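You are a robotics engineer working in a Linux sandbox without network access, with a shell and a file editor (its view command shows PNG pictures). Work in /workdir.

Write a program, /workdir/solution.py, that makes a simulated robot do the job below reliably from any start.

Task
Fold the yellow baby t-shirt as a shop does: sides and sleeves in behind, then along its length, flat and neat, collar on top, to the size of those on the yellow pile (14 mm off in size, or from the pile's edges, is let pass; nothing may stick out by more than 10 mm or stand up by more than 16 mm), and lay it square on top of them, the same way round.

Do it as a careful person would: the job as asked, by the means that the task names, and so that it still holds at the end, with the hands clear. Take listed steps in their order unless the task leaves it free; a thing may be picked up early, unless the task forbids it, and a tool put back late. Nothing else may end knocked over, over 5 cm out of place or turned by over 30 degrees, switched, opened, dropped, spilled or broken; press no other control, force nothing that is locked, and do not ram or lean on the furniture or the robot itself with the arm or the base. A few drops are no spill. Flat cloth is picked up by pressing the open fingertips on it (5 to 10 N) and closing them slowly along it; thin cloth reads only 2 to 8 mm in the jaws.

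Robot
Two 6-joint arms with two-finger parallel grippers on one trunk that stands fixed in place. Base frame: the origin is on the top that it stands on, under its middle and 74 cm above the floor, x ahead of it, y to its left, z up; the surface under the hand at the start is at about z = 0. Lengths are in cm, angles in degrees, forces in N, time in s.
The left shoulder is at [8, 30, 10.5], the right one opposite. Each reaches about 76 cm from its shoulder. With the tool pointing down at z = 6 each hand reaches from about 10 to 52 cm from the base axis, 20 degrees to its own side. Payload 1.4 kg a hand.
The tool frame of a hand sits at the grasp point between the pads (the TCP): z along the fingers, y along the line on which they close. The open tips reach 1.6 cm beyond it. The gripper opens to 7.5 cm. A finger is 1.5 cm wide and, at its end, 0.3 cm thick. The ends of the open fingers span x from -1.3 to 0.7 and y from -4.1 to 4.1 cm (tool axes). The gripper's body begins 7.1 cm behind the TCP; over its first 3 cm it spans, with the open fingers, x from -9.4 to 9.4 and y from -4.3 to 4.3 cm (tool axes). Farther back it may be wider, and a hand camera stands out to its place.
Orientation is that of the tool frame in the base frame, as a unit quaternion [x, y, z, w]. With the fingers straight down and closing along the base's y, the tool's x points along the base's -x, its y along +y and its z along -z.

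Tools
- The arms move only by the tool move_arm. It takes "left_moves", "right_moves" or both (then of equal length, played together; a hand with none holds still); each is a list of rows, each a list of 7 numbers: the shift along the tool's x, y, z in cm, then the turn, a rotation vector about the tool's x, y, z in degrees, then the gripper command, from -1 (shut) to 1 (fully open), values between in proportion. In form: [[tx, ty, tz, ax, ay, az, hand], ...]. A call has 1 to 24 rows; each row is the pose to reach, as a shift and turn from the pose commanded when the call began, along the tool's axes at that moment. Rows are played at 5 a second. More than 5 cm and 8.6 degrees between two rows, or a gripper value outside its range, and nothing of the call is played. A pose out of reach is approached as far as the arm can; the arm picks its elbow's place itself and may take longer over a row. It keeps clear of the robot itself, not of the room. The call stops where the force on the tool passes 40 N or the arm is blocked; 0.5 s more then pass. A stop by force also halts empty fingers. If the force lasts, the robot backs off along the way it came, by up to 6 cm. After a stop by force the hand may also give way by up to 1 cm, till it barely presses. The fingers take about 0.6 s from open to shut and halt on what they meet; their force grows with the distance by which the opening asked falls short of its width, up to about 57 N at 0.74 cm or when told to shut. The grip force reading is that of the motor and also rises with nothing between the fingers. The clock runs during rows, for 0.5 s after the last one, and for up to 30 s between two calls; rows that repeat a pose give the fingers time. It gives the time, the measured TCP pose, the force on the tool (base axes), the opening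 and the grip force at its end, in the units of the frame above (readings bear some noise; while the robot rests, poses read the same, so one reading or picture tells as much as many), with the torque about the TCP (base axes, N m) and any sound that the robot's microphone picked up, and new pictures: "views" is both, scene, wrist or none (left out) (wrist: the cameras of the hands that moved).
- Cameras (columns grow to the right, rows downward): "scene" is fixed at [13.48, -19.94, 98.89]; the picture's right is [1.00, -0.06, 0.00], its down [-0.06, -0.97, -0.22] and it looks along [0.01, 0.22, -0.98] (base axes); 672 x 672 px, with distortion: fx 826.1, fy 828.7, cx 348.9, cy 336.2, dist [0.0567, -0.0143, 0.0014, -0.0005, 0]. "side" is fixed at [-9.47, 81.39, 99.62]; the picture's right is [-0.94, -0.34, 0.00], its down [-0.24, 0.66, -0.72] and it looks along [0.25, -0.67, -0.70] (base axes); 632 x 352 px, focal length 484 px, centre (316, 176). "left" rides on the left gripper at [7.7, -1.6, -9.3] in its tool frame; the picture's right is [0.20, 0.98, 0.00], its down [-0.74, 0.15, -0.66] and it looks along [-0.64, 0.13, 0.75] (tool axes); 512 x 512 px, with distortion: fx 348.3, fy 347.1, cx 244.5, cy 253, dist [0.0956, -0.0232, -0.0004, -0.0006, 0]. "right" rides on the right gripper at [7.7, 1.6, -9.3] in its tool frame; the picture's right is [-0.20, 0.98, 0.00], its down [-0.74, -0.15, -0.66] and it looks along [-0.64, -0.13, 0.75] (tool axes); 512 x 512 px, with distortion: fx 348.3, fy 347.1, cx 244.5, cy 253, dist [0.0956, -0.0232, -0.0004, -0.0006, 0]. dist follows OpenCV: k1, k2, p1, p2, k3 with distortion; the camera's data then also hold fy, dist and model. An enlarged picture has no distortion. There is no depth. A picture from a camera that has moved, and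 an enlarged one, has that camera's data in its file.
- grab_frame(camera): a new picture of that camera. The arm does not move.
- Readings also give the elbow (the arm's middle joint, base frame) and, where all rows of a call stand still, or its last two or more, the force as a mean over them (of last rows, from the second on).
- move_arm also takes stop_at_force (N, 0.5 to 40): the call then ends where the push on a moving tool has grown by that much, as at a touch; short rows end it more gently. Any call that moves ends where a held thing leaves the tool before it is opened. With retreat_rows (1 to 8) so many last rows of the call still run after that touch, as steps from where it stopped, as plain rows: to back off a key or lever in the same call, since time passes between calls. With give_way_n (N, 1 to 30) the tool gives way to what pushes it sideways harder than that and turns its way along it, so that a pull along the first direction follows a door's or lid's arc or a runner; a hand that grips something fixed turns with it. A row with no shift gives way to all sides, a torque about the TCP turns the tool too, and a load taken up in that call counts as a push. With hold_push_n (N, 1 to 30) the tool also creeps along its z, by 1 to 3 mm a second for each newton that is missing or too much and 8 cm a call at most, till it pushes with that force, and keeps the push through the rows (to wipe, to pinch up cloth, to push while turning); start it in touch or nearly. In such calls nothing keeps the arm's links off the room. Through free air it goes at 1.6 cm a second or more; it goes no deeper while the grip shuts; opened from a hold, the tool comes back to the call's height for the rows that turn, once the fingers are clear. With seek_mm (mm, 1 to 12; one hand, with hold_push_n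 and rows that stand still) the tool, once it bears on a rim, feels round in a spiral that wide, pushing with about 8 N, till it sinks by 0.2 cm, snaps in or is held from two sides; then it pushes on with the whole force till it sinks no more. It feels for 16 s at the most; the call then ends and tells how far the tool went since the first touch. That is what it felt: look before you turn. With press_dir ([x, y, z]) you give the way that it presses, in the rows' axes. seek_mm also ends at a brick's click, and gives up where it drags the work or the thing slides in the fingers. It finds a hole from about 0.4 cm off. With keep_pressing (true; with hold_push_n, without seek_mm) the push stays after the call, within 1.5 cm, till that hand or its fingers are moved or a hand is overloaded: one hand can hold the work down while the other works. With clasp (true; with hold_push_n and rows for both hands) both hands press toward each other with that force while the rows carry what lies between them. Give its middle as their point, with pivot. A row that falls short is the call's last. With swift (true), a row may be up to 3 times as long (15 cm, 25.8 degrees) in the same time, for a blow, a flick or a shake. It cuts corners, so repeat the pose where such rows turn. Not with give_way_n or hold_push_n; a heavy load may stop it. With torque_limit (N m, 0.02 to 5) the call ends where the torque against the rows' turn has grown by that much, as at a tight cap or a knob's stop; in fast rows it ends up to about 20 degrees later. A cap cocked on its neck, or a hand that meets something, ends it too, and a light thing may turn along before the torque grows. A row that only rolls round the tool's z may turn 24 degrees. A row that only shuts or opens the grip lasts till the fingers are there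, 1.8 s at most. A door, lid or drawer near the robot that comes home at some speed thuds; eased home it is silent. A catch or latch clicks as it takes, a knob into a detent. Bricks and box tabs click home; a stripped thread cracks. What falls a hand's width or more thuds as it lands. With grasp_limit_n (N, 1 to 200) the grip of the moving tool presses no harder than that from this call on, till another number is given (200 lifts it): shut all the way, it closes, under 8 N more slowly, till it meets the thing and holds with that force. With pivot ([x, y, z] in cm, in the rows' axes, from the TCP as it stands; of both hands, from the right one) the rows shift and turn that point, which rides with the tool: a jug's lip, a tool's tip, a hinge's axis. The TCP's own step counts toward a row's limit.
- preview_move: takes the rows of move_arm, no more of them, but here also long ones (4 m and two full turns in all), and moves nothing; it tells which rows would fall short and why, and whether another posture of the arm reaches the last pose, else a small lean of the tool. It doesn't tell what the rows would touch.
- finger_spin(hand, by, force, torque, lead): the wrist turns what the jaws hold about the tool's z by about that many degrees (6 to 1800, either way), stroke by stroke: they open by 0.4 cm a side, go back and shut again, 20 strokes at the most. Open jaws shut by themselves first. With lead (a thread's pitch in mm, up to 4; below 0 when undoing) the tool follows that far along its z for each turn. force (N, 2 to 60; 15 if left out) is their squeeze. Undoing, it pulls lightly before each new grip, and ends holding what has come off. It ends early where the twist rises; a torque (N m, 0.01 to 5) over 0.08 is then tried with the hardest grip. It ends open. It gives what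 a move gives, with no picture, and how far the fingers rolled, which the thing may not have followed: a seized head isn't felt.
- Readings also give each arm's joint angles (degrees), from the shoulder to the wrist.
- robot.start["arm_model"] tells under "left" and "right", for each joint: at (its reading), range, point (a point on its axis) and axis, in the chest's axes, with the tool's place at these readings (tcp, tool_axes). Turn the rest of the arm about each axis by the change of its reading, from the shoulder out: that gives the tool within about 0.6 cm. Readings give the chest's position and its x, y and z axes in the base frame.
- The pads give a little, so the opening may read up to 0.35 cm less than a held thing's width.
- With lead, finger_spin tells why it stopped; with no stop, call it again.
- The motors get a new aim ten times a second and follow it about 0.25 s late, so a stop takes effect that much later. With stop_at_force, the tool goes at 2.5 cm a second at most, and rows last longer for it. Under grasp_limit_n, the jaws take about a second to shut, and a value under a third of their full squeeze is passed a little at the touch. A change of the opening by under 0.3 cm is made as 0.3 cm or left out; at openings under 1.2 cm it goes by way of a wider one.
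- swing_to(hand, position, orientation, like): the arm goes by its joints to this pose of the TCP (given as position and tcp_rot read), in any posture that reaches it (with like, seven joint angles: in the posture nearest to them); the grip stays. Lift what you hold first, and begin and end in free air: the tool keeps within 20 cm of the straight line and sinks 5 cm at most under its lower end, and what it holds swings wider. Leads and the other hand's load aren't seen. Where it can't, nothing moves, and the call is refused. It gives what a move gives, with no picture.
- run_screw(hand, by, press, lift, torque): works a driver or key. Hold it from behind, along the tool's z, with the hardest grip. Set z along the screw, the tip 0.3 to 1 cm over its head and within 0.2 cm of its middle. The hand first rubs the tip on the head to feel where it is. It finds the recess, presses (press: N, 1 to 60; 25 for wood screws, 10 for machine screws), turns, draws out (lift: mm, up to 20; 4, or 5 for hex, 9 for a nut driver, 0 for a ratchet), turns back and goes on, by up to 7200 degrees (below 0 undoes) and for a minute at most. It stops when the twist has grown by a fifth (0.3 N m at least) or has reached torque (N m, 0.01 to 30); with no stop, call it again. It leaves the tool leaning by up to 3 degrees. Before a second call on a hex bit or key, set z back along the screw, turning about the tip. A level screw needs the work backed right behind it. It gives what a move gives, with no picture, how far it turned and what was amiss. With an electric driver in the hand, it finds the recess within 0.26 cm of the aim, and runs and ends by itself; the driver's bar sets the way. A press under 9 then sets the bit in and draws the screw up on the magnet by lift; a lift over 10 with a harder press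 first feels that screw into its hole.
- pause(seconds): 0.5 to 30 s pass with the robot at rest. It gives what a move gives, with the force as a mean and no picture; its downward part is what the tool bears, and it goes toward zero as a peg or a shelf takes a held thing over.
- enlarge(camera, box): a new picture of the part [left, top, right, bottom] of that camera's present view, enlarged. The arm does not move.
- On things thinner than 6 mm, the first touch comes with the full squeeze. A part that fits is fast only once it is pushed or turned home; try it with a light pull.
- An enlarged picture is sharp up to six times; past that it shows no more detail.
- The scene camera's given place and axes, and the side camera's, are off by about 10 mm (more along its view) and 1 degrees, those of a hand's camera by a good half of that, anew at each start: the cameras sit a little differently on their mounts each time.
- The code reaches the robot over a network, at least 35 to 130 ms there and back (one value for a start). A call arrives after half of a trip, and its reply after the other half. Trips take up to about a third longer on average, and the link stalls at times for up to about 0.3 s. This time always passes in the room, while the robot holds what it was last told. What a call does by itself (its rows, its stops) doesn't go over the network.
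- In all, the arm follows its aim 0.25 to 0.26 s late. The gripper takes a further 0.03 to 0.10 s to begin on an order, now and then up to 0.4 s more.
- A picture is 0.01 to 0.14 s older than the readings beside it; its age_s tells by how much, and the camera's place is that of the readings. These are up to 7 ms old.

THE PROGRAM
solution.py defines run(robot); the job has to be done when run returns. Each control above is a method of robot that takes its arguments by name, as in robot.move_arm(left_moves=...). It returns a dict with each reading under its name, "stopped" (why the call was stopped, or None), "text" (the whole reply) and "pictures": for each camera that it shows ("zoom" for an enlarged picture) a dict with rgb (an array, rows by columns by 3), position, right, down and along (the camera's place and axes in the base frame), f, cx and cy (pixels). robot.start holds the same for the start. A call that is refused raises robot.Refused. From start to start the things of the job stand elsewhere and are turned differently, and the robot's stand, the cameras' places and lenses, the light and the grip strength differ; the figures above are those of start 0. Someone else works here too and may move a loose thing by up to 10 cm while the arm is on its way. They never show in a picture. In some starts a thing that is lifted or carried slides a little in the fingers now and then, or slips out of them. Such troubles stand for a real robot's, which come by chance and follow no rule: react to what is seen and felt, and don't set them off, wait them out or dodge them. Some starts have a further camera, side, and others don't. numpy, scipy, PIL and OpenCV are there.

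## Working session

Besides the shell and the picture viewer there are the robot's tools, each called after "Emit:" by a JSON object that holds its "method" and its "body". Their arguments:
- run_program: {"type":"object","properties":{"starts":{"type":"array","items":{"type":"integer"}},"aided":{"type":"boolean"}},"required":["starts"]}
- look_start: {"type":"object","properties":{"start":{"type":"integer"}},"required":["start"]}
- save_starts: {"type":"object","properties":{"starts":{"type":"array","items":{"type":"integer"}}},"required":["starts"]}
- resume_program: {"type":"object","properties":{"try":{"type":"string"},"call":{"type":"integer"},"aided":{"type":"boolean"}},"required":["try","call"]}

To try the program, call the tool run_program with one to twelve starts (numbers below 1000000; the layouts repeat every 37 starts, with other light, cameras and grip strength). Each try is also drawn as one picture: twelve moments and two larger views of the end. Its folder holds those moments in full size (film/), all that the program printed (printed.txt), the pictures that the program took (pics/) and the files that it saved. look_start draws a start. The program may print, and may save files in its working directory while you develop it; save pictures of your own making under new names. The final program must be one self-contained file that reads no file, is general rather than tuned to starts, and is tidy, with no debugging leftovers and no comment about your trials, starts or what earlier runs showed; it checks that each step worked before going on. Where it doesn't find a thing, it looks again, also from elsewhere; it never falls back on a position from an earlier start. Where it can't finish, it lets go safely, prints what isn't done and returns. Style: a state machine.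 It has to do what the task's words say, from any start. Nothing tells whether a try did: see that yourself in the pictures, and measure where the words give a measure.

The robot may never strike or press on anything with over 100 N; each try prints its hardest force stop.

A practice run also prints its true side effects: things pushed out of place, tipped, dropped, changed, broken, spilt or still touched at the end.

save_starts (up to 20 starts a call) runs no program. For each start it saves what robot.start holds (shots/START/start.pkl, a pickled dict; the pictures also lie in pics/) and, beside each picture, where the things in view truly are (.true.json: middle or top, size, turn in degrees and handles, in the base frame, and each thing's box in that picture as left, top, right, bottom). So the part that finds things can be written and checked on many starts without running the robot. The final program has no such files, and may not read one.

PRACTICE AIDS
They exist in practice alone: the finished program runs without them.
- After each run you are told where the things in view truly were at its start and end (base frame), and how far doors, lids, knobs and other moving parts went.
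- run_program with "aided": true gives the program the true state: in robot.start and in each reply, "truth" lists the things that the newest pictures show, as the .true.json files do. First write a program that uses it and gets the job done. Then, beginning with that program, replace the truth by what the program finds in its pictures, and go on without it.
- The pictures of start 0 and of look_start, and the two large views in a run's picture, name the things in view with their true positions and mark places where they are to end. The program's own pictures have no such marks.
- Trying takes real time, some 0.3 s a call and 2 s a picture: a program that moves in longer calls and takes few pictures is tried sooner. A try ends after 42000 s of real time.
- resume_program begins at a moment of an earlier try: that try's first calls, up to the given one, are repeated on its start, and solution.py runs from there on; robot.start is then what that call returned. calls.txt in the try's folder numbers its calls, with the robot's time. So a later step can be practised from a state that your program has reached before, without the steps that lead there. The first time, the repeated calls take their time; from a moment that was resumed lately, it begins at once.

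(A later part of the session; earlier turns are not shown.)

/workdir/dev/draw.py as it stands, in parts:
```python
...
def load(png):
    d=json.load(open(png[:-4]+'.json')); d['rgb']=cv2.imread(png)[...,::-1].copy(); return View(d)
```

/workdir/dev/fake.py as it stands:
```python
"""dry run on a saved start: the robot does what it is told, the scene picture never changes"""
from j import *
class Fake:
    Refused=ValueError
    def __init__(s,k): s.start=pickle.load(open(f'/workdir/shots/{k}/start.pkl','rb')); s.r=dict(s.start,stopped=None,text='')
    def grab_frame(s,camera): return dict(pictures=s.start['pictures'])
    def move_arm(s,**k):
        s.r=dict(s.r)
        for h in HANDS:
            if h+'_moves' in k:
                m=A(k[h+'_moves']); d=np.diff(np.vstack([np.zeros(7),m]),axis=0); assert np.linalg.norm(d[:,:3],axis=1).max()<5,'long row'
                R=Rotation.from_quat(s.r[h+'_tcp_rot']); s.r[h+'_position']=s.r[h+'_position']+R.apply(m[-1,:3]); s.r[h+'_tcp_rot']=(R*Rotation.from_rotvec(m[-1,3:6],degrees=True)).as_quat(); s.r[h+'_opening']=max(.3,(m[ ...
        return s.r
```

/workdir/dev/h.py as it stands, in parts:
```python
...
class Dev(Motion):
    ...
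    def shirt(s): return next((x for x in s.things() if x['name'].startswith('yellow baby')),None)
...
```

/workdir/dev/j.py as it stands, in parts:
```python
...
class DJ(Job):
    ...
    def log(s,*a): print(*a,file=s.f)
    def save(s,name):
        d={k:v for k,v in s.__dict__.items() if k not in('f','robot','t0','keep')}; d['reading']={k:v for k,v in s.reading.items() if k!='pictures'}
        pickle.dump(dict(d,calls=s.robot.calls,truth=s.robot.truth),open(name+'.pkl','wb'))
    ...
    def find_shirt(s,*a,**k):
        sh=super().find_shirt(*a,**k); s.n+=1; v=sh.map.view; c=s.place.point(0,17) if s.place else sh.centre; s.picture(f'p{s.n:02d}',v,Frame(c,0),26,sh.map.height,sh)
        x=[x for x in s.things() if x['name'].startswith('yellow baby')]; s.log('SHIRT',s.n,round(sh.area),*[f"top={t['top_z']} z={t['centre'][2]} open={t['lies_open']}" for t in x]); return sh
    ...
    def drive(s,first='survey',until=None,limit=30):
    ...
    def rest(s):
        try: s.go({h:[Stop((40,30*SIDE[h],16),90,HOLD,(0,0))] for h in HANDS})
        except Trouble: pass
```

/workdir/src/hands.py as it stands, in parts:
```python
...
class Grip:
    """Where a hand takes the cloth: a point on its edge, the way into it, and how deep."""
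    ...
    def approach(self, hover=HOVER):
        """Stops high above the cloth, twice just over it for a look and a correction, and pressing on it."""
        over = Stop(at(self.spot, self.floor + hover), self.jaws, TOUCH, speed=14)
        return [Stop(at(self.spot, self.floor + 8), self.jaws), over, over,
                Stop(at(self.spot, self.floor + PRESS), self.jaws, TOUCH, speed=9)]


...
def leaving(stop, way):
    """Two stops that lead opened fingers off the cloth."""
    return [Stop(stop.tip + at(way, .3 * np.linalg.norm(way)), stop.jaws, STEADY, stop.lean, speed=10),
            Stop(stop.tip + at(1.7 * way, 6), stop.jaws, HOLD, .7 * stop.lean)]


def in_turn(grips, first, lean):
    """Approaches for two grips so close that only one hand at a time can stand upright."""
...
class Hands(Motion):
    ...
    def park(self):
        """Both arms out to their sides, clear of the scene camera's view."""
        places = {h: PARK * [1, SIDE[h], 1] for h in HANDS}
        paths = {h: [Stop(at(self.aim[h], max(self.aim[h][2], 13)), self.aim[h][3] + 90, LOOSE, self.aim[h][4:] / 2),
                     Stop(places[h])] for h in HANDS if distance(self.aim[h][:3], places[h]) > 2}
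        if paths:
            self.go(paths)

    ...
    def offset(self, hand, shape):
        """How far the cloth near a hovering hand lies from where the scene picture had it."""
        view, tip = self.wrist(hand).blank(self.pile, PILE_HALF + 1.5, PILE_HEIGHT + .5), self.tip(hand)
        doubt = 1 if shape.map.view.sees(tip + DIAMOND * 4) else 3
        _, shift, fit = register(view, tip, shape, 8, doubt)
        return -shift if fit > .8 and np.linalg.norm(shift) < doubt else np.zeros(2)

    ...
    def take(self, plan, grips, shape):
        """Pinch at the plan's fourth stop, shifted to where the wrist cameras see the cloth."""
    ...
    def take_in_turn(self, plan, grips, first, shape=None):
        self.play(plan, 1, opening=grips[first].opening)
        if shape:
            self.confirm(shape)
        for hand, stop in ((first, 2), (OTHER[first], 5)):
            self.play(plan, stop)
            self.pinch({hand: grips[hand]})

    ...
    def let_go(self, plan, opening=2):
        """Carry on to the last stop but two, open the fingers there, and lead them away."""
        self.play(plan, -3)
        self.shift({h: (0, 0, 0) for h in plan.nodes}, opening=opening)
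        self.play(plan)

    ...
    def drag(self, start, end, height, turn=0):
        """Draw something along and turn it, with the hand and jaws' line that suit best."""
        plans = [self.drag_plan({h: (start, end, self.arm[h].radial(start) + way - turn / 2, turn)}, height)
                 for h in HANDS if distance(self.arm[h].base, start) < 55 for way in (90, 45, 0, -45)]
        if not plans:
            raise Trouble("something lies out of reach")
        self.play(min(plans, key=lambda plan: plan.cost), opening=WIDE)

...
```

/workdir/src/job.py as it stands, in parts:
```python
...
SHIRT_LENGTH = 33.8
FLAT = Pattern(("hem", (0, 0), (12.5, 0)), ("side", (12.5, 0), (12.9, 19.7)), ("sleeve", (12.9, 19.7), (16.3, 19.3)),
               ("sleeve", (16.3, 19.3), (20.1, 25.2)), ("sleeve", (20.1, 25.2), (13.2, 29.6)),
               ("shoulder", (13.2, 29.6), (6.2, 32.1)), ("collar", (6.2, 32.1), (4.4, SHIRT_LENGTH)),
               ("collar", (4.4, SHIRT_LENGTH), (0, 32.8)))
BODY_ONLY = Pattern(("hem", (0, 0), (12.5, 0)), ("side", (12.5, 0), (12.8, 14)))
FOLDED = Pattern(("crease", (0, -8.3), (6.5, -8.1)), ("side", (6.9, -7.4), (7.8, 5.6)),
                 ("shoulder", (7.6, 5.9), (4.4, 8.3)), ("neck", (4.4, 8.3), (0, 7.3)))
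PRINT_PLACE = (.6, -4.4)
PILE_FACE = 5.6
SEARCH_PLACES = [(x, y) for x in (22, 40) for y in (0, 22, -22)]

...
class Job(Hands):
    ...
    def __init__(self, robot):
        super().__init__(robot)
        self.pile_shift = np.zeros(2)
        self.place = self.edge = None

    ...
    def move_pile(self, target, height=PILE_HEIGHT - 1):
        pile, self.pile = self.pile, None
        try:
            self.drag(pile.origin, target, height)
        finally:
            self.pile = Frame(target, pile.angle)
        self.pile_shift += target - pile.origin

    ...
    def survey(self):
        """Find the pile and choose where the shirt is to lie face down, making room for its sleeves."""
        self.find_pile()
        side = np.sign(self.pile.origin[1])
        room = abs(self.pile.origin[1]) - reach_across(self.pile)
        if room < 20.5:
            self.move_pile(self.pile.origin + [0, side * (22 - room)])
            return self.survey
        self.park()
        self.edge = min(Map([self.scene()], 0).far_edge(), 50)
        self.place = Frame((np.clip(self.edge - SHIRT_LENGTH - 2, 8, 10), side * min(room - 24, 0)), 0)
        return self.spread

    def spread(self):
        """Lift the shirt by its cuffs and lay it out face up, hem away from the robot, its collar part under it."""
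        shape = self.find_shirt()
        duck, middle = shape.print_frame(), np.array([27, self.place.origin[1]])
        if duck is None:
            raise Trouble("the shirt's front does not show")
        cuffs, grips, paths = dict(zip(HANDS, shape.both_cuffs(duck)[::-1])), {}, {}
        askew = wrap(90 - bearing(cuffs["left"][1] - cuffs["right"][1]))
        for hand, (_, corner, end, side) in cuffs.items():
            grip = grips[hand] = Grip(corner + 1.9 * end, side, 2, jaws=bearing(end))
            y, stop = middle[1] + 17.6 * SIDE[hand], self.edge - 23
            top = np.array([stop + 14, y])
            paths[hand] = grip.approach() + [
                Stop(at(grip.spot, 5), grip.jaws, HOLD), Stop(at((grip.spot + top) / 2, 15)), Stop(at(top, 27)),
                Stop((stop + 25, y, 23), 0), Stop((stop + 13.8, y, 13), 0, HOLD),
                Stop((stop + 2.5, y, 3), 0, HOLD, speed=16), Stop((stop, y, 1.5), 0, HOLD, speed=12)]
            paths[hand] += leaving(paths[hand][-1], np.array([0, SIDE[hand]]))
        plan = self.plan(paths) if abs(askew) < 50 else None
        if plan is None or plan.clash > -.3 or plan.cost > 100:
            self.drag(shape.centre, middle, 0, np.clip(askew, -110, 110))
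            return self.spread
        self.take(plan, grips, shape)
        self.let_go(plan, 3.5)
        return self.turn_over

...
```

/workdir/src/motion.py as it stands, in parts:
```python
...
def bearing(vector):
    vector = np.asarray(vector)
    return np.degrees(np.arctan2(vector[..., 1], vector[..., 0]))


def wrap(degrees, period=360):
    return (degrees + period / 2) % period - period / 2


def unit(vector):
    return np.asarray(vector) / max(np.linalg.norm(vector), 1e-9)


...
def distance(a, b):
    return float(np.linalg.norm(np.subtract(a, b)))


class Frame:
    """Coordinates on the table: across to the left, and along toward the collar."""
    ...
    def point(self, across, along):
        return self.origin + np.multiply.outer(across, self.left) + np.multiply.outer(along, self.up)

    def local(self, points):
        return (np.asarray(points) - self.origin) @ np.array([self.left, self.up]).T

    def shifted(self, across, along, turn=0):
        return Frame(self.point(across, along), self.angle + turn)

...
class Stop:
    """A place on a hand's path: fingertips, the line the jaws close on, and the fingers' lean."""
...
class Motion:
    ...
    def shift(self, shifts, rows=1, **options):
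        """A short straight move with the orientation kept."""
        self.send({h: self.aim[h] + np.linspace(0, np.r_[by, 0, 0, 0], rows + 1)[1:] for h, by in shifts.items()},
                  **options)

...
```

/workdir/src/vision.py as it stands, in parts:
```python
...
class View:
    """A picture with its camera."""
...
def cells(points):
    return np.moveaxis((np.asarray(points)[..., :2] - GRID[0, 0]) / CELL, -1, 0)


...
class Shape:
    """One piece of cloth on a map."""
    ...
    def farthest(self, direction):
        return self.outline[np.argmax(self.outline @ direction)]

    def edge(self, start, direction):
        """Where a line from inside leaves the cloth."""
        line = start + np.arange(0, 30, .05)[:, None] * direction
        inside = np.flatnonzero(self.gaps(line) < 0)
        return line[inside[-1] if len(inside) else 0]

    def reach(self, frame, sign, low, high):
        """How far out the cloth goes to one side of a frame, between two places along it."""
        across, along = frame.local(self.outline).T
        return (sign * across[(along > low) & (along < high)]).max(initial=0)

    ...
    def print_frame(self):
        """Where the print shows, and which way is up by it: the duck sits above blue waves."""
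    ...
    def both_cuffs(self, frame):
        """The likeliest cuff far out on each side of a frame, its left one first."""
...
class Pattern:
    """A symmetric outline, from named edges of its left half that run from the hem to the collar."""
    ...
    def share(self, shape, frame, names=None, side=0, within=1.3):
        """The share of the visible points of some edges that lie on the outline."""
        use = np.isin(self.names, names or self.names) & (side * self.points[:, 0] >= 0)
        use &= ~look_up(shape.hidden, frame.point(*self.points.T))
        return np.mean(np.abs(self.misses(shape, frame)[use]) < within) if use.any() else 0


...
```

View /workdir/tmp/a.jpg

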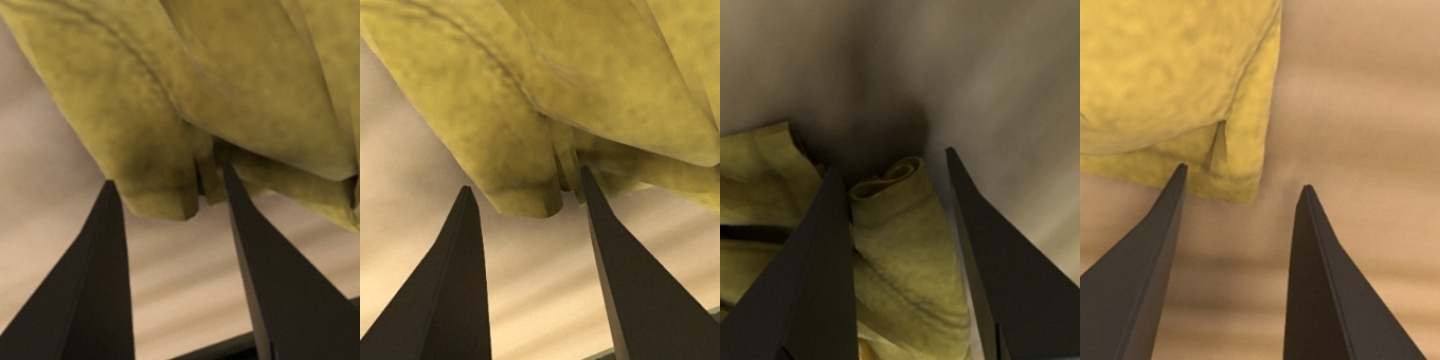

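```bash
cd /workdir && cat > dev/ed.py <<'E'
def sub(f,old,new):
    s=open(f).read(); assert old in s,(f,old[:50]); open(f,'w').write(s.replace(old,new))
def between(f,a,b,new):
    s=open(f).read(); i=s.index(a); j=s.index(b,i) if b else len(s); open(f,'w').write(s[:i]+new+s[j:])
M,V,H,J=('/workdir/src/'+n+'.py' for n in('motion','vision','hands','job')); D='/workdir/dev/j.py'
E
PYTHONPATH=dev python3 - <<'E'
from ed import *
sub(J,'FOLDED = Pattern(','STRIP = Pattern(("hem", (0, 0), (8, 0)), ("side", (8, 0), (8, 31)), ("shoulder", (8, 31), (6.2, 32.1)),\n                ("collar", (6.2, 32.1), (4.4, SHIRT_LENGTH)), ("collar", (4.4, SHIRT_LENGTH), (0, 32.8)))\nFOLDED = Pattern(')
sub(J,"PILE_FACE = 5.6\n","PILE_FACE, PACKET_FACE = 5.6, 2\nSIDE_CREASE, HALF_WIDTH, COLLAR_PART = 9.2, 8, 17.9\nNEAR = np.arange(-30, 31, 10)\n")
sub(J,"self.place = self.edge = None","self.place = self.edge = self.shape = self.frame = None\n        self.open_sides = []")
sub(J,"""        self.place = Frame((np.clip(self.edge - SHIRT_LENGTH - 2, 8, 10), side * min(room - 24, 0)), 0)
        return self.spread
""","""        self.place = Frame((np.clip(self.edge - SHIRT_LENGTH - 2, 8, 12), side * min(room - 24, 0)), 0)
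        return self.look_over
""")
sub(J,"if room < 20.5:\n            self.move_pile(self.pile.origin + [0, side * (22 - room)])","if room < 20.5:\n            self.move_pile(self.pile.origin + [0, side * (23 - room)])")
between(J,"    def spread(self):",None,'''    def look_over(self):
        """Tell whether the shirt lies flat on its face, or spread with its hem free, or neither."""
        shape = self.shape = self.find_shirt()
        if shape.print_frame() is None:
            frame = self.frame = FLAT.fit(shape, NEAR, ("hem", "side", "shoulder", "collar"))
            shares = [FLAT.share(shape, frame, (edge,), sign, 1.5) for edge in ("hem", "side", "shoulder", "collar")
                      for sign in (1, -1)]
            sleeves = [shape.reach(frame, sign, 15, 32) for sign in (1, -1)]
            self.log("NOTE flat", np.round(shares, 1).tolist(), np.round(sleeves, 1), round(shape.area))
            if min(shares) > .6 and min(sleeves) > 15.5:
                self.open_sides = sorted(HANDS, key=lambda h: sleeves[HANDS.index(h)])
                return self.fold_side
        else:
            frame = self.frame = BODY_ONLY.fit(shape, 180 + NEAR)
            self.log("NOTE rect", round(BODY_ONLY.share(shape, frame), 2))
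            if BODY_ONLY.share(shape, frame) > .75 and shape.area > 420:
                return self.turn_over
        return self.spread

    def spread(self):
        """Lift the shirt by its cuffs and lay it out face up, hem away from the robot, its collar part under it."""
        shape, middle = self.shape, np.array([27, self.place.origin[1]])
        front = shape.print_frame() or Frame(shape.centre, 180)
        cuffs, grips, paths = dict(zip(HANDS, shape.both_cuffs(front)[::-1])), {}, {}
        askew = wrap(90 - bearing(cuffs["left"][1] - cuffs["right"][1]))
        for hand, (_, corner, end, side) in cuffs.items():
            grip = grips[hand] = Grip(corner + 1.3 * end, side, 2.2)
            y, stop = middle[1] + 18.2 * SIDE[hand], self.edge - 23
            top, turn = np.array([stop + 14, y]), wrap(-90 * SIDE[hand] - grip.jaws)
            jaws = grip.jaws + turn
            paths[hand] = grip.approach() + [
                Stop(at(grip.held, 5), grip.jaws, HOLD), Stop(at((grip.held + top) / 2, 15), jaws - turn / 2, LOOSE),
                Stop(at(top, 27), jaws, LOOSE), Stop((stop + 25, y, 23), jaws, LOOSE),
                Stop((stop + 13.8, y, 13), jaws, HOLD), Stop((stop + 2.5, y, 3), jaws, HOLD, speed=16),
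                Stop((stop, y, 1.3), jaws, HOLD, (0, -15 * SIDE[hand]), speed=12)]
            paths[hand] += leaving(paths[hand][-1], np.array([0, SIDE[hand]]))
        plan = self.plan(paths) if abs(askew) < 35 else None
        if plan is None or plan.clash > -.3 or plan.cost > 100:
            self.drag(shape.centre, middle, 0, np.clip(1.15 * askew, -130, 130))
        else:
            self.take(plan, grips, shape)
            self.let_go(plan, 2.5)
        return self.look_over

    def turn_over(self):
        """Lift the shirt by its hem and lay it face down, drawing it toward the robot."""
        shape, body, grips, paths = self.shape, self.frame, {}, {}
        hem = np.array([shape.edge(body.point(across, 6), -body.up) for across in np.arange(-13, 13.1, .2)])
        straight = hem[np.abs(body.local(hem)[:, 1]) < .8]
        for hand, end in (("left", straight[0] + 1.3 * body.left), ("right", straight[-1] - 1.3 * body.left)):
            grips[hand] = Grip(shape.edge(end + 3 * body.up, -body.up), body.up)
        half = distance(grips["left"].point, grips["right"].point) / 2 + 1.3
        for hand, grip in grips.items():
            across, jaws = SIDE[hand] * half, grip.jaws + wrap(180 - body.angle)
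            paths[hand] = grip.approach() + [Stop(at(grip.held + body.up, 7), grip.jaws, HOLD, speed=16)] + [
                Stop(at(self.place.point(across, along), height), jaws, firm, speed=speed)
                for along, height, firm, speed in (
                    (26, 22, HOLD, 22), (33, 36, LOOSE, 22), (40, 36, LOOSE, 12), (40, 35.9, LOOSE, .2),
                    (32, 26, LOOSE, 16), (22, 15, HOLD, 16), (11, 7, HOLD, 16), (4, 3, HOLD, 16))]
            paths[hand].append(Stop(at(self.place.point(across - .3 * SIDE[hand], 1), 1.2), jaws, HOLD, (10, 0), 10))
            paths[hand] += leaving(paths[hand][-1], -self.place.up)
        plan = self.plan(paths)
        self.take(plan, grips, shape)
        self.let_go(plan)
        return self.look_over

    def flip(self, hand, point, crease, rise, ahead=0, swing=0):
        """Take a point of a side's edge and lay it over a crease along the shirt."""
        frame = self.frame
        grip, (across, along) = Grip(point, -SIDE[hand] * frame.left), frame.local(point)
        target = frame.point(2 * SIDE[hand] * crease - across, along + ahead)
        way = unit(target - point)
        path = grip.approach() + arc(point + .8 * way, target - .8 * way, grip.jaws, rise, 1, swing * frame.up, 15)
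        plan = self.plan({hand: path + leaving(path[-1], way)})
        self.take(plan, {hand: grip}, self.shape)
        self.let_go(plan)

    def fold_side(self):
        """Fold one side and its sleeve onto the back, by the cuff."""
        hand, crease = self.open_sides[0], SIDE_CREASE
        if len(self.open_sides) == 1:
            crease += np.clip(HALF_WIDTH - self.shape.reach(self.frame, -SIDE[hand], 16, 28), -1, 1)
        self.flip(hand, self.shape.farthest(SIDE[hand] * self.frame.left), crease, 1.1, ahead=2.2, swing=-3.3)
        self.open_sides.pop(0)
        return self.check_sides

    def check_sides(self):
        """Measure how far the folded sides reach."""
        shape = self.shape = self.find_shirt(.7)
        if self.open_sides:
            self.frame = FLAT.fit(shape, NEAR, ("hem", "side", "shoulder", "collar"), SIDE[self.open_sides[0]])
        else:
            self.frame = STRIP.fit(shape, NEAR)
        for hand in set(HANDS) - set(self.open_sides):
            self.log("NOTE", hand[0], [round(shape.reach(self.frame, SIDE[hand], a, a + 5), 1) for a in (0, 8, 16, 21, 26)])
        return self.fold_side if self.open_sides else self.fold_length

    def fold_length(self):
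        """Take both shoulders and lay the collar half over the hem half."""
        shape, strip = self.shape, self.frame
        top = strip.local(shape.outline)[:, 1].max()
        grips = {h: Grip(shape.edge(strip.point(0, top - 3.5), SIDE[h] * strip.left), -SIDE[h] * strip.left, 2.6)
                 for h in HANDS}
        plans = []
        for first in HANDS:
            paths = in_turn(grips, first, 45)
            for hand, grip in grips.items():
                start = grip.point + grip.inward
                end = start - (2 * (COLLAR_PART - 3.5) - .8) * strip.up
                paths[hand] += arc(start, end, grip.jaws, .6, 2.2, lean=55 * grip.inward, roll=-180 * SIDE[hand])
                paths[hand] += leaving(paths[hand][-1], -2 * grip.inward)
            plans.append((self.plan(paths), first))
        plan, first = min(plans, key=lambda p: p[0].cost)
        self.take_in_turn(plan, grips, first, shape)
        self.let_go(plan)
        self.frame = strip.shifted(0, top - COLLAR_PART - PILE_HALF[1], 180)
        return self.press

    def find_packet(self):
        """The frame in the middle of the folded shirt, and its half sizes."""
        shape = self.shape = self.find_shirt(PACKET_FACE - .5)
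        frame = FOLDED.fit(shape, self.frame.angle + np.arange(-40, 41, 10))
        outline = frame.local(shape.outline)
        low, high = outline.min(0), outline.max(0)
        self.frame = frame.shifted(*(low + high) / 2)
        self.log("NOTE K", (high - low).round(1), round(self.frame.angle))
        return self.frame, (high - low) / 2

    def press(self):
        """Pat the folds down."""
        packet, _ = self.find_packet()
        self.dab(packet, PATS, 0, WIDE)
        return self.turn_packet

    def turn_packet(self):
        """Slide the folded shirt beside the pile, the same way round."""
        packet, _ = self.find_packet()
        goal = Frame((28, -5 * np.sign(self.pile.origin[1])), self.pile.angle)
        turn = wrap(goal.angle - packet.angle)
        if abs(turn) < 12 and distance(packet.origin, goal.origin) < 4:
            return self.fetch_pile
        turn = np.clip(turn, -110, 110)
        self.drag(packet.origin, goal.origin, .2, turn)
        self.frame = Frame(goal.origin, packet.angle + turn)
        return self.turn_packet

    def fetch_pile(self):
        return None
''')
sub(J,"SEARCH_PLACES =","PATS = [(across * (-1) ** row, along) for row, along in enumerate((0, -3.3, -6.3, 3, 5.5)) for across in (2.7, -2.7)]\nSEARCH_PLACES =")
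sub(H,"doubt = 1 if","doubt = 1.5 if")
sub(H,"        return -shift if fit > .8 and","        self.log('REG', hand, shift.round(1), round(fit, 2))\n        return -shift if fit > .8 and")
sub(D,"Frame(c,0),26,","Frame(*((c,0) if sh.area>400 or not s.open_sides==[] or s.shape is None or sh.map.height<1 else (sh.centre,0))),26 if sh.map.height<1 else 15,")
E
cat > solution.py <<'E'
import sys; sys.path.insert(0,'/workdir/dev')
from j import *
def run(robot):
    b=DJ(robot)
    try: b.drive(limit=28); b.save(f'end_{b.robot.calls}')
    except Exception: b.log(traceback.format_exc()); print('CRASH')
    b.rest()
E
cd tmp/dry && cat > ../t7.py <<'E'
import sys; sys.path.insert(0,'/workdir/dev')
from fake import *
def synth(pat,F,h=.4):
    m=Map([View(pickle.load(open('/workdir/shots/0/start.pkl','rb'))['pictures']['scene'])],h); m.labels[:]=TABLE; m.rgb[:]=(150,120,20)
    n=len(pat.points)//2; P=np.vstack([pat.points[:n],pat.points[n:][::-1]]); mask=np.zeros(GRID.shape[:2],np.uint8); cv2.fillPoly(mask,[cells(F.point(*P.T)).T[:,::-1].astype(np.int32)],1); return Shape(mask>0,m)
def last(n=1): return [l.strip()[:40] for l in open('log.txt') if 'plan' in l][-n:]
if __name__=='__main__':
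  b=DJ(Fake(28)); b.pile=Frame((26,33),170); b.edge=45; b.confirm=lambda s:None; b.offset=lambda h,s:0
  for x,y in((8,-3),(9,0),(12,3)):
    F=b.place=Frame((x,y),0); b.park(); b.find_shirt=lambda *a:synth(FLAT,F); st=b.look_over(); st(); print(st.__name__,last()); b.park(); b.spread(); print('respread',last()); b.park()
    b.shape=synth(STRIP,F); b.frame=F
    try: b.fold_length()
    except Trouble as e: print(e)
    print(last(),[[b.last.nodes[h][m][3:].round().astype(int).tolist() for m in b.last.marks[2::2]] for h in HANDS]); b.park()
    K=b.frame; b.find_shirt=lambda *a:synth(FOLDED,K)
    try: b.press(); print(last()); b.turn_packet(); print(last())
    except Trouble as e: print(e,last())
E
python3 ../t7.py
```

```text
fold_side ['plan cost=4 clash=-1.4']
respread ['plan cost=9 clash=-1.2']
['plan cost=14 clash=-1.1'] [[[0, 0, -30], [0, 0, 0], [-36, 0, -55], [-108, 0, -55], [-180, 0, -39], [-180, 0, -30]], [[0, 0, 0], [0, 0, 45], [36, 0, 55], [108, 0, 55], [165, -8, 31], [180, -8, 22]]]
['plan cost=6 clash=-1.3']
['plan cost=0 clash=-3.7']
fold_side ['plan cost=9 clash=-1.2']
respread ['plan cost=20 clash=-0.5']
['plan cost=12 clash=-1.3'] [[[0, 0, -30], [0, 0, 0], [-36, 0, -55], [-108, 0, -47], [-165, 0, -39], [-180, 0, -22]], [[0, 0, 0], [0, 0, 45], [36, 0, 55], [108, 0, 55], [165, 0, 39], [180, 0, 22]]]
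['plan cost=5 clash=-1.5']
['plan cost=0 clash=-2.9']
fold_side ['plan cost=5 clash=-1.2']
respread ['plan cost=16 clash=-0.8']
['plan cost=17 clash=-1.3'] [[[0, 8, -30], [0, 8, 0], [-36, 0, -47], [-108, 0, -47], [-165, 0, -31], [-180, 0, -22]], [[0, 0, 0], [0, 8, 45], [36, 0, 55], [108, 0, 55], [180, 0, 39], [180, 0, 30]]]
['plan cost=3 clash=-1.4']
['plan cost=0 clash=-4.4']
```

```bash
cd /workdir && wc -l src/*.py dev/j.py && cat solution.py && cat src/job.py
```

```text
  174 src/hands.py
  268 src/job.py
  388 src/motion.py
  405 src/vision.py
   62 dev/j.py
 1297 total
import sys; sys.path.insert(0,'/workdir/dev')
from j import *
def run(robot):
    b=DJ(robot)
    try: b.drive(limit=28); b.save(f'end_{b.robot.calls}')
    except Exception: b.log(traceback.format_exc()); print('CRASH')
    b.rest()
from hands import *

# ---------------------------------------------------------------- the job

SHIRT_LENGTH = 33.8
FLAT = Pattern(("hem", (0, 0), (12.5, 0)), ("side", (12.5, 0), (12.9, 19.7)), ("sleeve", (12.9, 19.7), (16.3, 19.3)),
               ("sleeve", (16.3, 19.3), (20.1, 25.2)), ("sleeve", (20.1, 25.2), (13.2, 29.6)),
               ("shoulder", (13.2, 29.6), (6.2, 32.1)), ("collar", (6.2, 32.1), (4.4, SHIRT_LENGTH)),
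               ("collar", (4.4, SHIRT_LENGTH), (0, 32.8)))
BODY_ONLY = Pattern(("hem", (0, 0), (12.5, 0)), ("side", (12.5, 0), (12.8, 14)))
STRIP = Pattern(("hem", (0, 0), (8, 0)), ("side", (8, 0), (8, 31)), ("shoulder", (8, 31), (6.2, 32.1)),
                ("collar", (6.2, 32.1), (4.4, SHIRT_LENGTH)), ("collar", (4.4, SHIRT_LENGTH), (0, 32.8)))
FOLDED = Pattern(("crease", (0, -8.3), (6.5, -8.1)), ("side", (6.9, -7.4), (7.8, 5.6)),
                 ("shoulder", (7.6, 5.9), (4.4, 8.3)), ("neck", (4.4, 8.3), (0, 7.3)))
PRINT_PLACE = (.6, -4.4)
PILE_FACE, PACKET_FACE = 5.6, 2
SIDE_CREASE, HALF_WIDTH, COLLAR_PART = 9.2, 8, 17.9
NEAR = np.arange(-30, 31, 10)
PATS = [(across * (-1) ** row, along) for row, along in enumerate((0, -3.3, -6.3, 3, 5.5)) for across in (2.7, -2.7)]
SEARCH_PLACES = [(x, y) for x in (22, 40) for y in (0, 22, -22)]


def folded_shirt(view):
    """The frame of a shop-folded shirt on top of a pile in a view, and the share of its outline that shows."""
    found = [(0, None)]
    for shape in Map([view], PILE_FACE).shapes()[:3]:
        shape = shape.top()
        duck = shape.print_frame()
        if duck is None or shape.area > 340:
            continue
        for turn in (0, 90, 180, 270):
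            frame = FOLDED.fit(shape, duck.angle + turn + np.arange(-40, 41, 10))
            share = FOLDED.share(shape, frame, within=.9)
            if distance(frame.local(duck.origin), PRINT_PLACE) < 2 and share > .75:
                found.append((share * np.mean(~look_up(shape.hidden, frame.point(*FOLDED.points.T))), frame))
    return max(found, key=lambda f: f[0])[::-1]


def reach_across(frame):
    """Half the extent of a pile along y."""
    return np.abs([frame.left[1], frame.up[1]]) @ PILE_HALF


class Job(Hands):
    """Each state looks, acts and returns the next state; None ends the job."""

    def __init__(self, robot):
        super().__init__(robot)
        self.pile_shift = np.zeros(2)
        self.place = self.edge = self.shape = self.frame = None
        self.open_sides = []

    # -------- finding things

    def find_pile(self):
        """Look for the pile from above, and with the hands' cameras if too little of it shows."""
        self.park()
        view = self.scene()
        frame, shown = folded_shirt(view)
        if shown < .7:
            blobs = [s.centre for s in Map([view], PILE_FACE).shapes() if abs(s.centre[1]) > 15]
            guesses = [f.origin for f in (frame, self.pile) if f] + sorted(blobs, key=lambda b: -abs(b[1]))[:1]
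            frame = self.search_pile(guesses + [np.array([25, y]) for y in (48, -48, 32, -32)])
        self.pile = frame

    def search_pile(self, guesses):
        for point in guesses:
            for _ in range(3):
                view = self.overlook(point)
                frame, _ = folded_shirt(view)
                near = [s.centre for s in Map([view], PILE_FACE).shapes() if distance(s.centre, point) < 20]
                if frame and distance(frame.origin, point) < 3.5:
                    return frame
                if not near:
                    break
                point = frame.origin if frame else near[0]
        raise Trouble("the pile is not found")

    def find_shirt(self, height=CLOTH_HEIGHT):
        """Look from above, and with the hands' cameras wherever the shirt goes out of that picture."""
        self.park()
        table = Map([self.scene().blank(self.pile, PILE_HALF + 1.2, PILE_HEIGHT)], height)
        looked = [self.pile.origin]
        while len(looked) < 6:
            shape = next(iter(table.shapes()), None)
            places = SEARCH_PLACES if shape is None else (shape.outline + 3 * shape.outward)[~shape.seen]
            places = np.array([p for p in places if p[0] > 12 and min(distance(p, q) for q in looked) > 11])
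            if len(places) < (1 if shape is None else 8):
                break
            near = np.linalg.norm(places[:, None] - places, axis=-1) < 10
            looked.append(places[near[np.argmax(near.sum(1))]].mean(0))
            view = self.overlook(looked[-1]).blank(self.pile, PILE_HALF + 2, PILE_HEIGHT)
            table.add(view if shape is None else register(view, at(looked[-1], 0), shape, 22, 3)[0])
        if not table.shapes():
            raise Trouble("the shirt is not found")
        return table.shapes()[0]

    def move_pile(self, target, height=PILE_HEIGHT - 1):
        pile, self.pile = self.pile, None
        try:
            self.drag(pile.origin, target, height)
        finally:
            self.pile = Frame(target, pile.angle)
        self.pile_shift += target - pile.origin

    # -------- states

    def survey(self):
        """Find the pile and choose where the shirt is to lie face down, making room for its sleeves."""
        self.find_pile()
        side = np.sign(self.pile.origin[1])
        room = abs(self.pile.origin[1]) - reach_across(self.pile)
        if room < 20.5:
            self.move_pile(self.pile.origin + [0, side * (23 - room)])
            return self.survey
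        self.park()
        self.edge = min(Map([self.scene()], 0).far_edge(), 50)
        self.place = Frame((np.clip(self.edge - SHIRT_LENGTH - 2, 8, 12), side * min(room - 24, 0)), 0)
        return self.look_over

    def look_over(self):
        """Tell whether the shirt lies flat on its face, or spread with its hem free, or neither."""
        shape = self.shape = self.find_shirt()
        if shape.print_frame() is None:
            frame = self.frame = FLAT.fit(shape, NEAR, ("hem", "side", "shoulder", "collar"))
            shares = [FLAT.share(shape, frame, (edge,), sign, 1.5) for edge in ("hem", "side", "shoulder", "collar")
                      for sign in (1, -1)]
            sleeves = [shape.reach(frame, sign, 15, 32) for sign in (1, -1)]
            self.log("NOTE flat", np.round(shares, 1).tolist(), np.round(sleeves, 1), round(shape.area))
            if min(shares) > .6 and min(sleeves) > 15.5:
                self.open_sides = sorted(HANDS, key=lambda h: sleeves[HANDS.index(h)])
                return self.fold_side
        else:
            frame = self.frame = BODY_ONLY.fit(shape, 180 + NEAR)
            self.log("NOTE rect", round(BODY_ONLY.share(shape, frame), 2))
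            if BODY_ONLY.share(shape, frame) > .75 and shape.area > 420:
                return self.turn_over
        return self.spread

    def spread(self):
        """Lift the shirt by its cuffs and lay it out face up, hem away from the robot, its collar part under it."""
        shape, middle = self.shape, np.array([27, self.place.origin[1]])
        front = shape.print_frame() or Frame(shape.centre, 180)
        cuffs, grips, paths = dict(zip(HANDS, shape.both_cuffs(front)[::-1])), {}, {}
        askew = wrap(90 - bearing(cuffs["left"][1] - cuffs["right"][1]))
        for hand, (_, corner, end, side) in cuffs.items():
            grip = grips[hand] = Grip(corner + 1.3 * end, side, 2.2)
            y, stop = middle[1] + 18.2 * SIDE[hand], self.edge - 23
            top, turn = np.array([stop + 14, y]), wrap(-90 * SIDE[hand] - grip.jaws)
            jaws = grip.jaws + turn
            paths[hand] = grip.approach() + [
                Stop(at(grip.held, 5), grip.jaws, HOLD), Stop(at((grip.held + top) / 2, 15), jaws - turn / 2, LOOSE),
                Stop(at(top, 27), jaws, LOOSE), Stop((stop + 25, y, 23), jaws, LOOSE),
                Stop((stop + 13.8, y, 13), jaws, HOLD), Stop((stop + 2.5, y, 3), jaws, HOLD, speed=16),
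                Stop((stop, y, 1.3), jaws, HOLD, (0, -15 * SIDE[hand]), speed=12)]
            paths[hand] += leaving(paths[hand][-1], np.array([0, SIDE[hand]]))
        plan = self.plan(paths) if abs(askew) < 35 else None
        if plan is None or plan.clash > -.3 or plan.cost > 100:
            self.drag(shape.centre, middle, 0, np.clip(1.15 * askew, -130, 130))
        else:
            self.take(plan, grips, shape)
            self.let_go(plan, 2.5)
        return self.look_over

    def turn_over(self):
        """Lift the shirt by its hem and lay it face down, drawing it toward the robot."""
        shape, body, grips, paths = self.shape, self.frame, {}, {}
        hem = np.array([shape.edge(body.point(across, 6), -body.up) for across in np.arange(-13, 13.1, .2)])
        straight = hem[np.abs(body.local(hem)[:, 1]) < .8]
        for hand, end in (("left", straight[0] + 1.3 * body.left), ("right", straight[-1] - 1.3 * body.left)):
            grips[hand] = Grip(shape.edge(end + 3 * body.up, -body.up), body.up)
        half = distance(grips["left"].point, grips["right"].point) / 2 + 1.3
        for hand, grip in grips.items():
            across, jaws = SIDE[hand] * half, grip.jaws + wrap(180 - body.angle)
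            paths[hand] = grip.approach() + [Stop(at(grip.held + body.up, 7), grip.jaws, HOLD, speed=16)] + [
                Stop(at(self.place.point(across, along), height), jaws, firm, speed=speed)
                for along, height, firm, speed in (
                    (26, 22, HOLD, 22), (33, 36, LOOSE, 22), (40, 36, LOOSE, 12), (40, 35.9, LOOSE, .2),
                    (32, 26, LOOSE, 16), (22, 15, HOLD, 16), (11, 7, HOLD, 16), (4, 3, HOLD, 16))]
            paths[hand].append(Stop(at(self.place.point(across - .3 * SIDE[hand], 1), 1.2), jaws, HOLD, (10, 0), 10))
            paths[hand] += leaving(paths[hand][-1], -self.place.up)
        plan = self.plan(paths)
        self.take(plan, grips, shape)
        self.let_go(plan)
        return self.look_over

    def flip(self, hand, point, crease, rise, ahead=0, swing=0):
        """Take a point of a side's edge and lay it over a crease along the shirt."""
        frame = self.frame
        grip, (across, along) = Grip(point, -SIDE[hand] * frame.left), frame.local(point)
        target = frame.point(2 * SIDE[hand] * crease - across, along + ahead)
        way = unit(target - point)
        path = grip.approach() + arc(point + .8 * way, target - .8 * way, grip.jaws, rise, 1, swing * frame.up, 15)
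        plan = self.plan({hand: path + leaving(path[-1], way)})
        self.take(plan, {hand: grip}, self.shape)
        self.let_go(plan)

    def fold_side(self):
        """Fold one side and its sleeve onto the back, by the cuff."""
        hand, crease = self.open_sides[0], SIDE_CREASE
        if len(self.open_sides) == 1:
            crease += np.clip(HALF_WIDTH - self.shape.reach(self.frame, -SIDE[hand], 16, 28), -1, 1)
        self.flip(hand, self.shape.farthest(SIDE[hand] * self.frame.left), crease, 1.1, ahead=2.2, swing=-3.3)
        self.open_sides.pop(0)
        return self.check_sides

    def check_sides(self):
        """Measure how far the folded sides reach."""
        shape = self.shape = self.find_shirt(.7)
        if self.open_sides:
            self.frame = FLAT.fit(shape, NEAR, ("hem", "side", "shoulder", "collar"), SIDE[self.open_sides[0]])
        else:
            self.frame = STRIP.fit(shape, NEAR)
        for hand in set(HANDS) - set(self.open_sides):
            self.log("NOTE", hand[0], [round(shape.reach(self.frame, SIDE[hand], a, a + 5), 1) for a in (0, 8, 16, 21, 26)])
        return self.fold_side if self.open_sides else self.fold_length

    def fold_length(self):
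        """Take both shoulders and lay the collar half over the hem half."""
        shape, strip = self.shape, self.frame
        top = strip.local(shape.outline)[:, 1].max()
        grips = {h: Grip(shape.edge(strip.point(0, top - 3.5), SIDE[h] * strip.left), -SIDE[h] * strip.left, 2.6)
                 for h in HANDS}
        plans = []
        for first in HANDS:
            paths = in_turn(grips, first, 45)
            for hand, grip in grips.items():
                start = grip.point + grip.inward
                end = start - (2 * (COLLAR_PART - 3.5) - .8) * strip.up
                paths[hand] += arc(start, end, grip.jaws, .6, 2.2, lean=55 * grip.inward, roll=-180 * SIDE[hand])
                paths[hand] += leaving(paths[hand][-1], -2 * grip.inward)
            plans.append((self.plan(paths), first))
        plan, first = min(plans, key=lambda p: p[0].cost)
        self.take_in_turn(plan, grips, first, shape)
        self.let_go(plan)
        self.frame = strip.shifted(0, top - COLLAR_PART - PILE_HALF[1], 180)
        return self.press

    def find_packet(self):
        """The frame in the middle of the folded shirt, and its half sizes."""
        shape = self.shape = self.find_shirt(PACKET_FACE - .5)
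        frame = FOLDED.fit(shape, self.frame.angle + np.arange(-40, 41, 10))
        outline = frame.local(shape.outline)
        low, high = outline.min(0), outline.max(0)
        self.frame = frame.shifted(*(low + high) / 2)
        self.log("NOTE K", (high - low).round(1), round(self.frame.angle))
        return self.frame, (high - low) / 2

    def press(self):
        """Pat the folds down."""
        packet, _ = self.find_packet()
        self.dab(packet, PATS, 0, WIDE)
        return self.turn_packet

    def turn_packet(self):
        """Slide the folded shirt beside the pile, the same way round."""
        packet, _ = self.find_packet()
        goal = Frame((28, -5 * np.sign(self.pile.origin[1])), self.pile.angle)
        turn = wrap(goal.angle - packet.angle)
        if abs(turn) < 12 and distance(packet.origin, goal.origin) < 4:
            return self.fetch_pile
        turn = np.clip(turn, -110, 110)
        self.drag(packet.origin, goal.origin, .2, turn)
        self.frame = Frame(goal.origin, packet.angle + turn)
        return self.turn_packet

    def fetch_pile(self):
        return None
```

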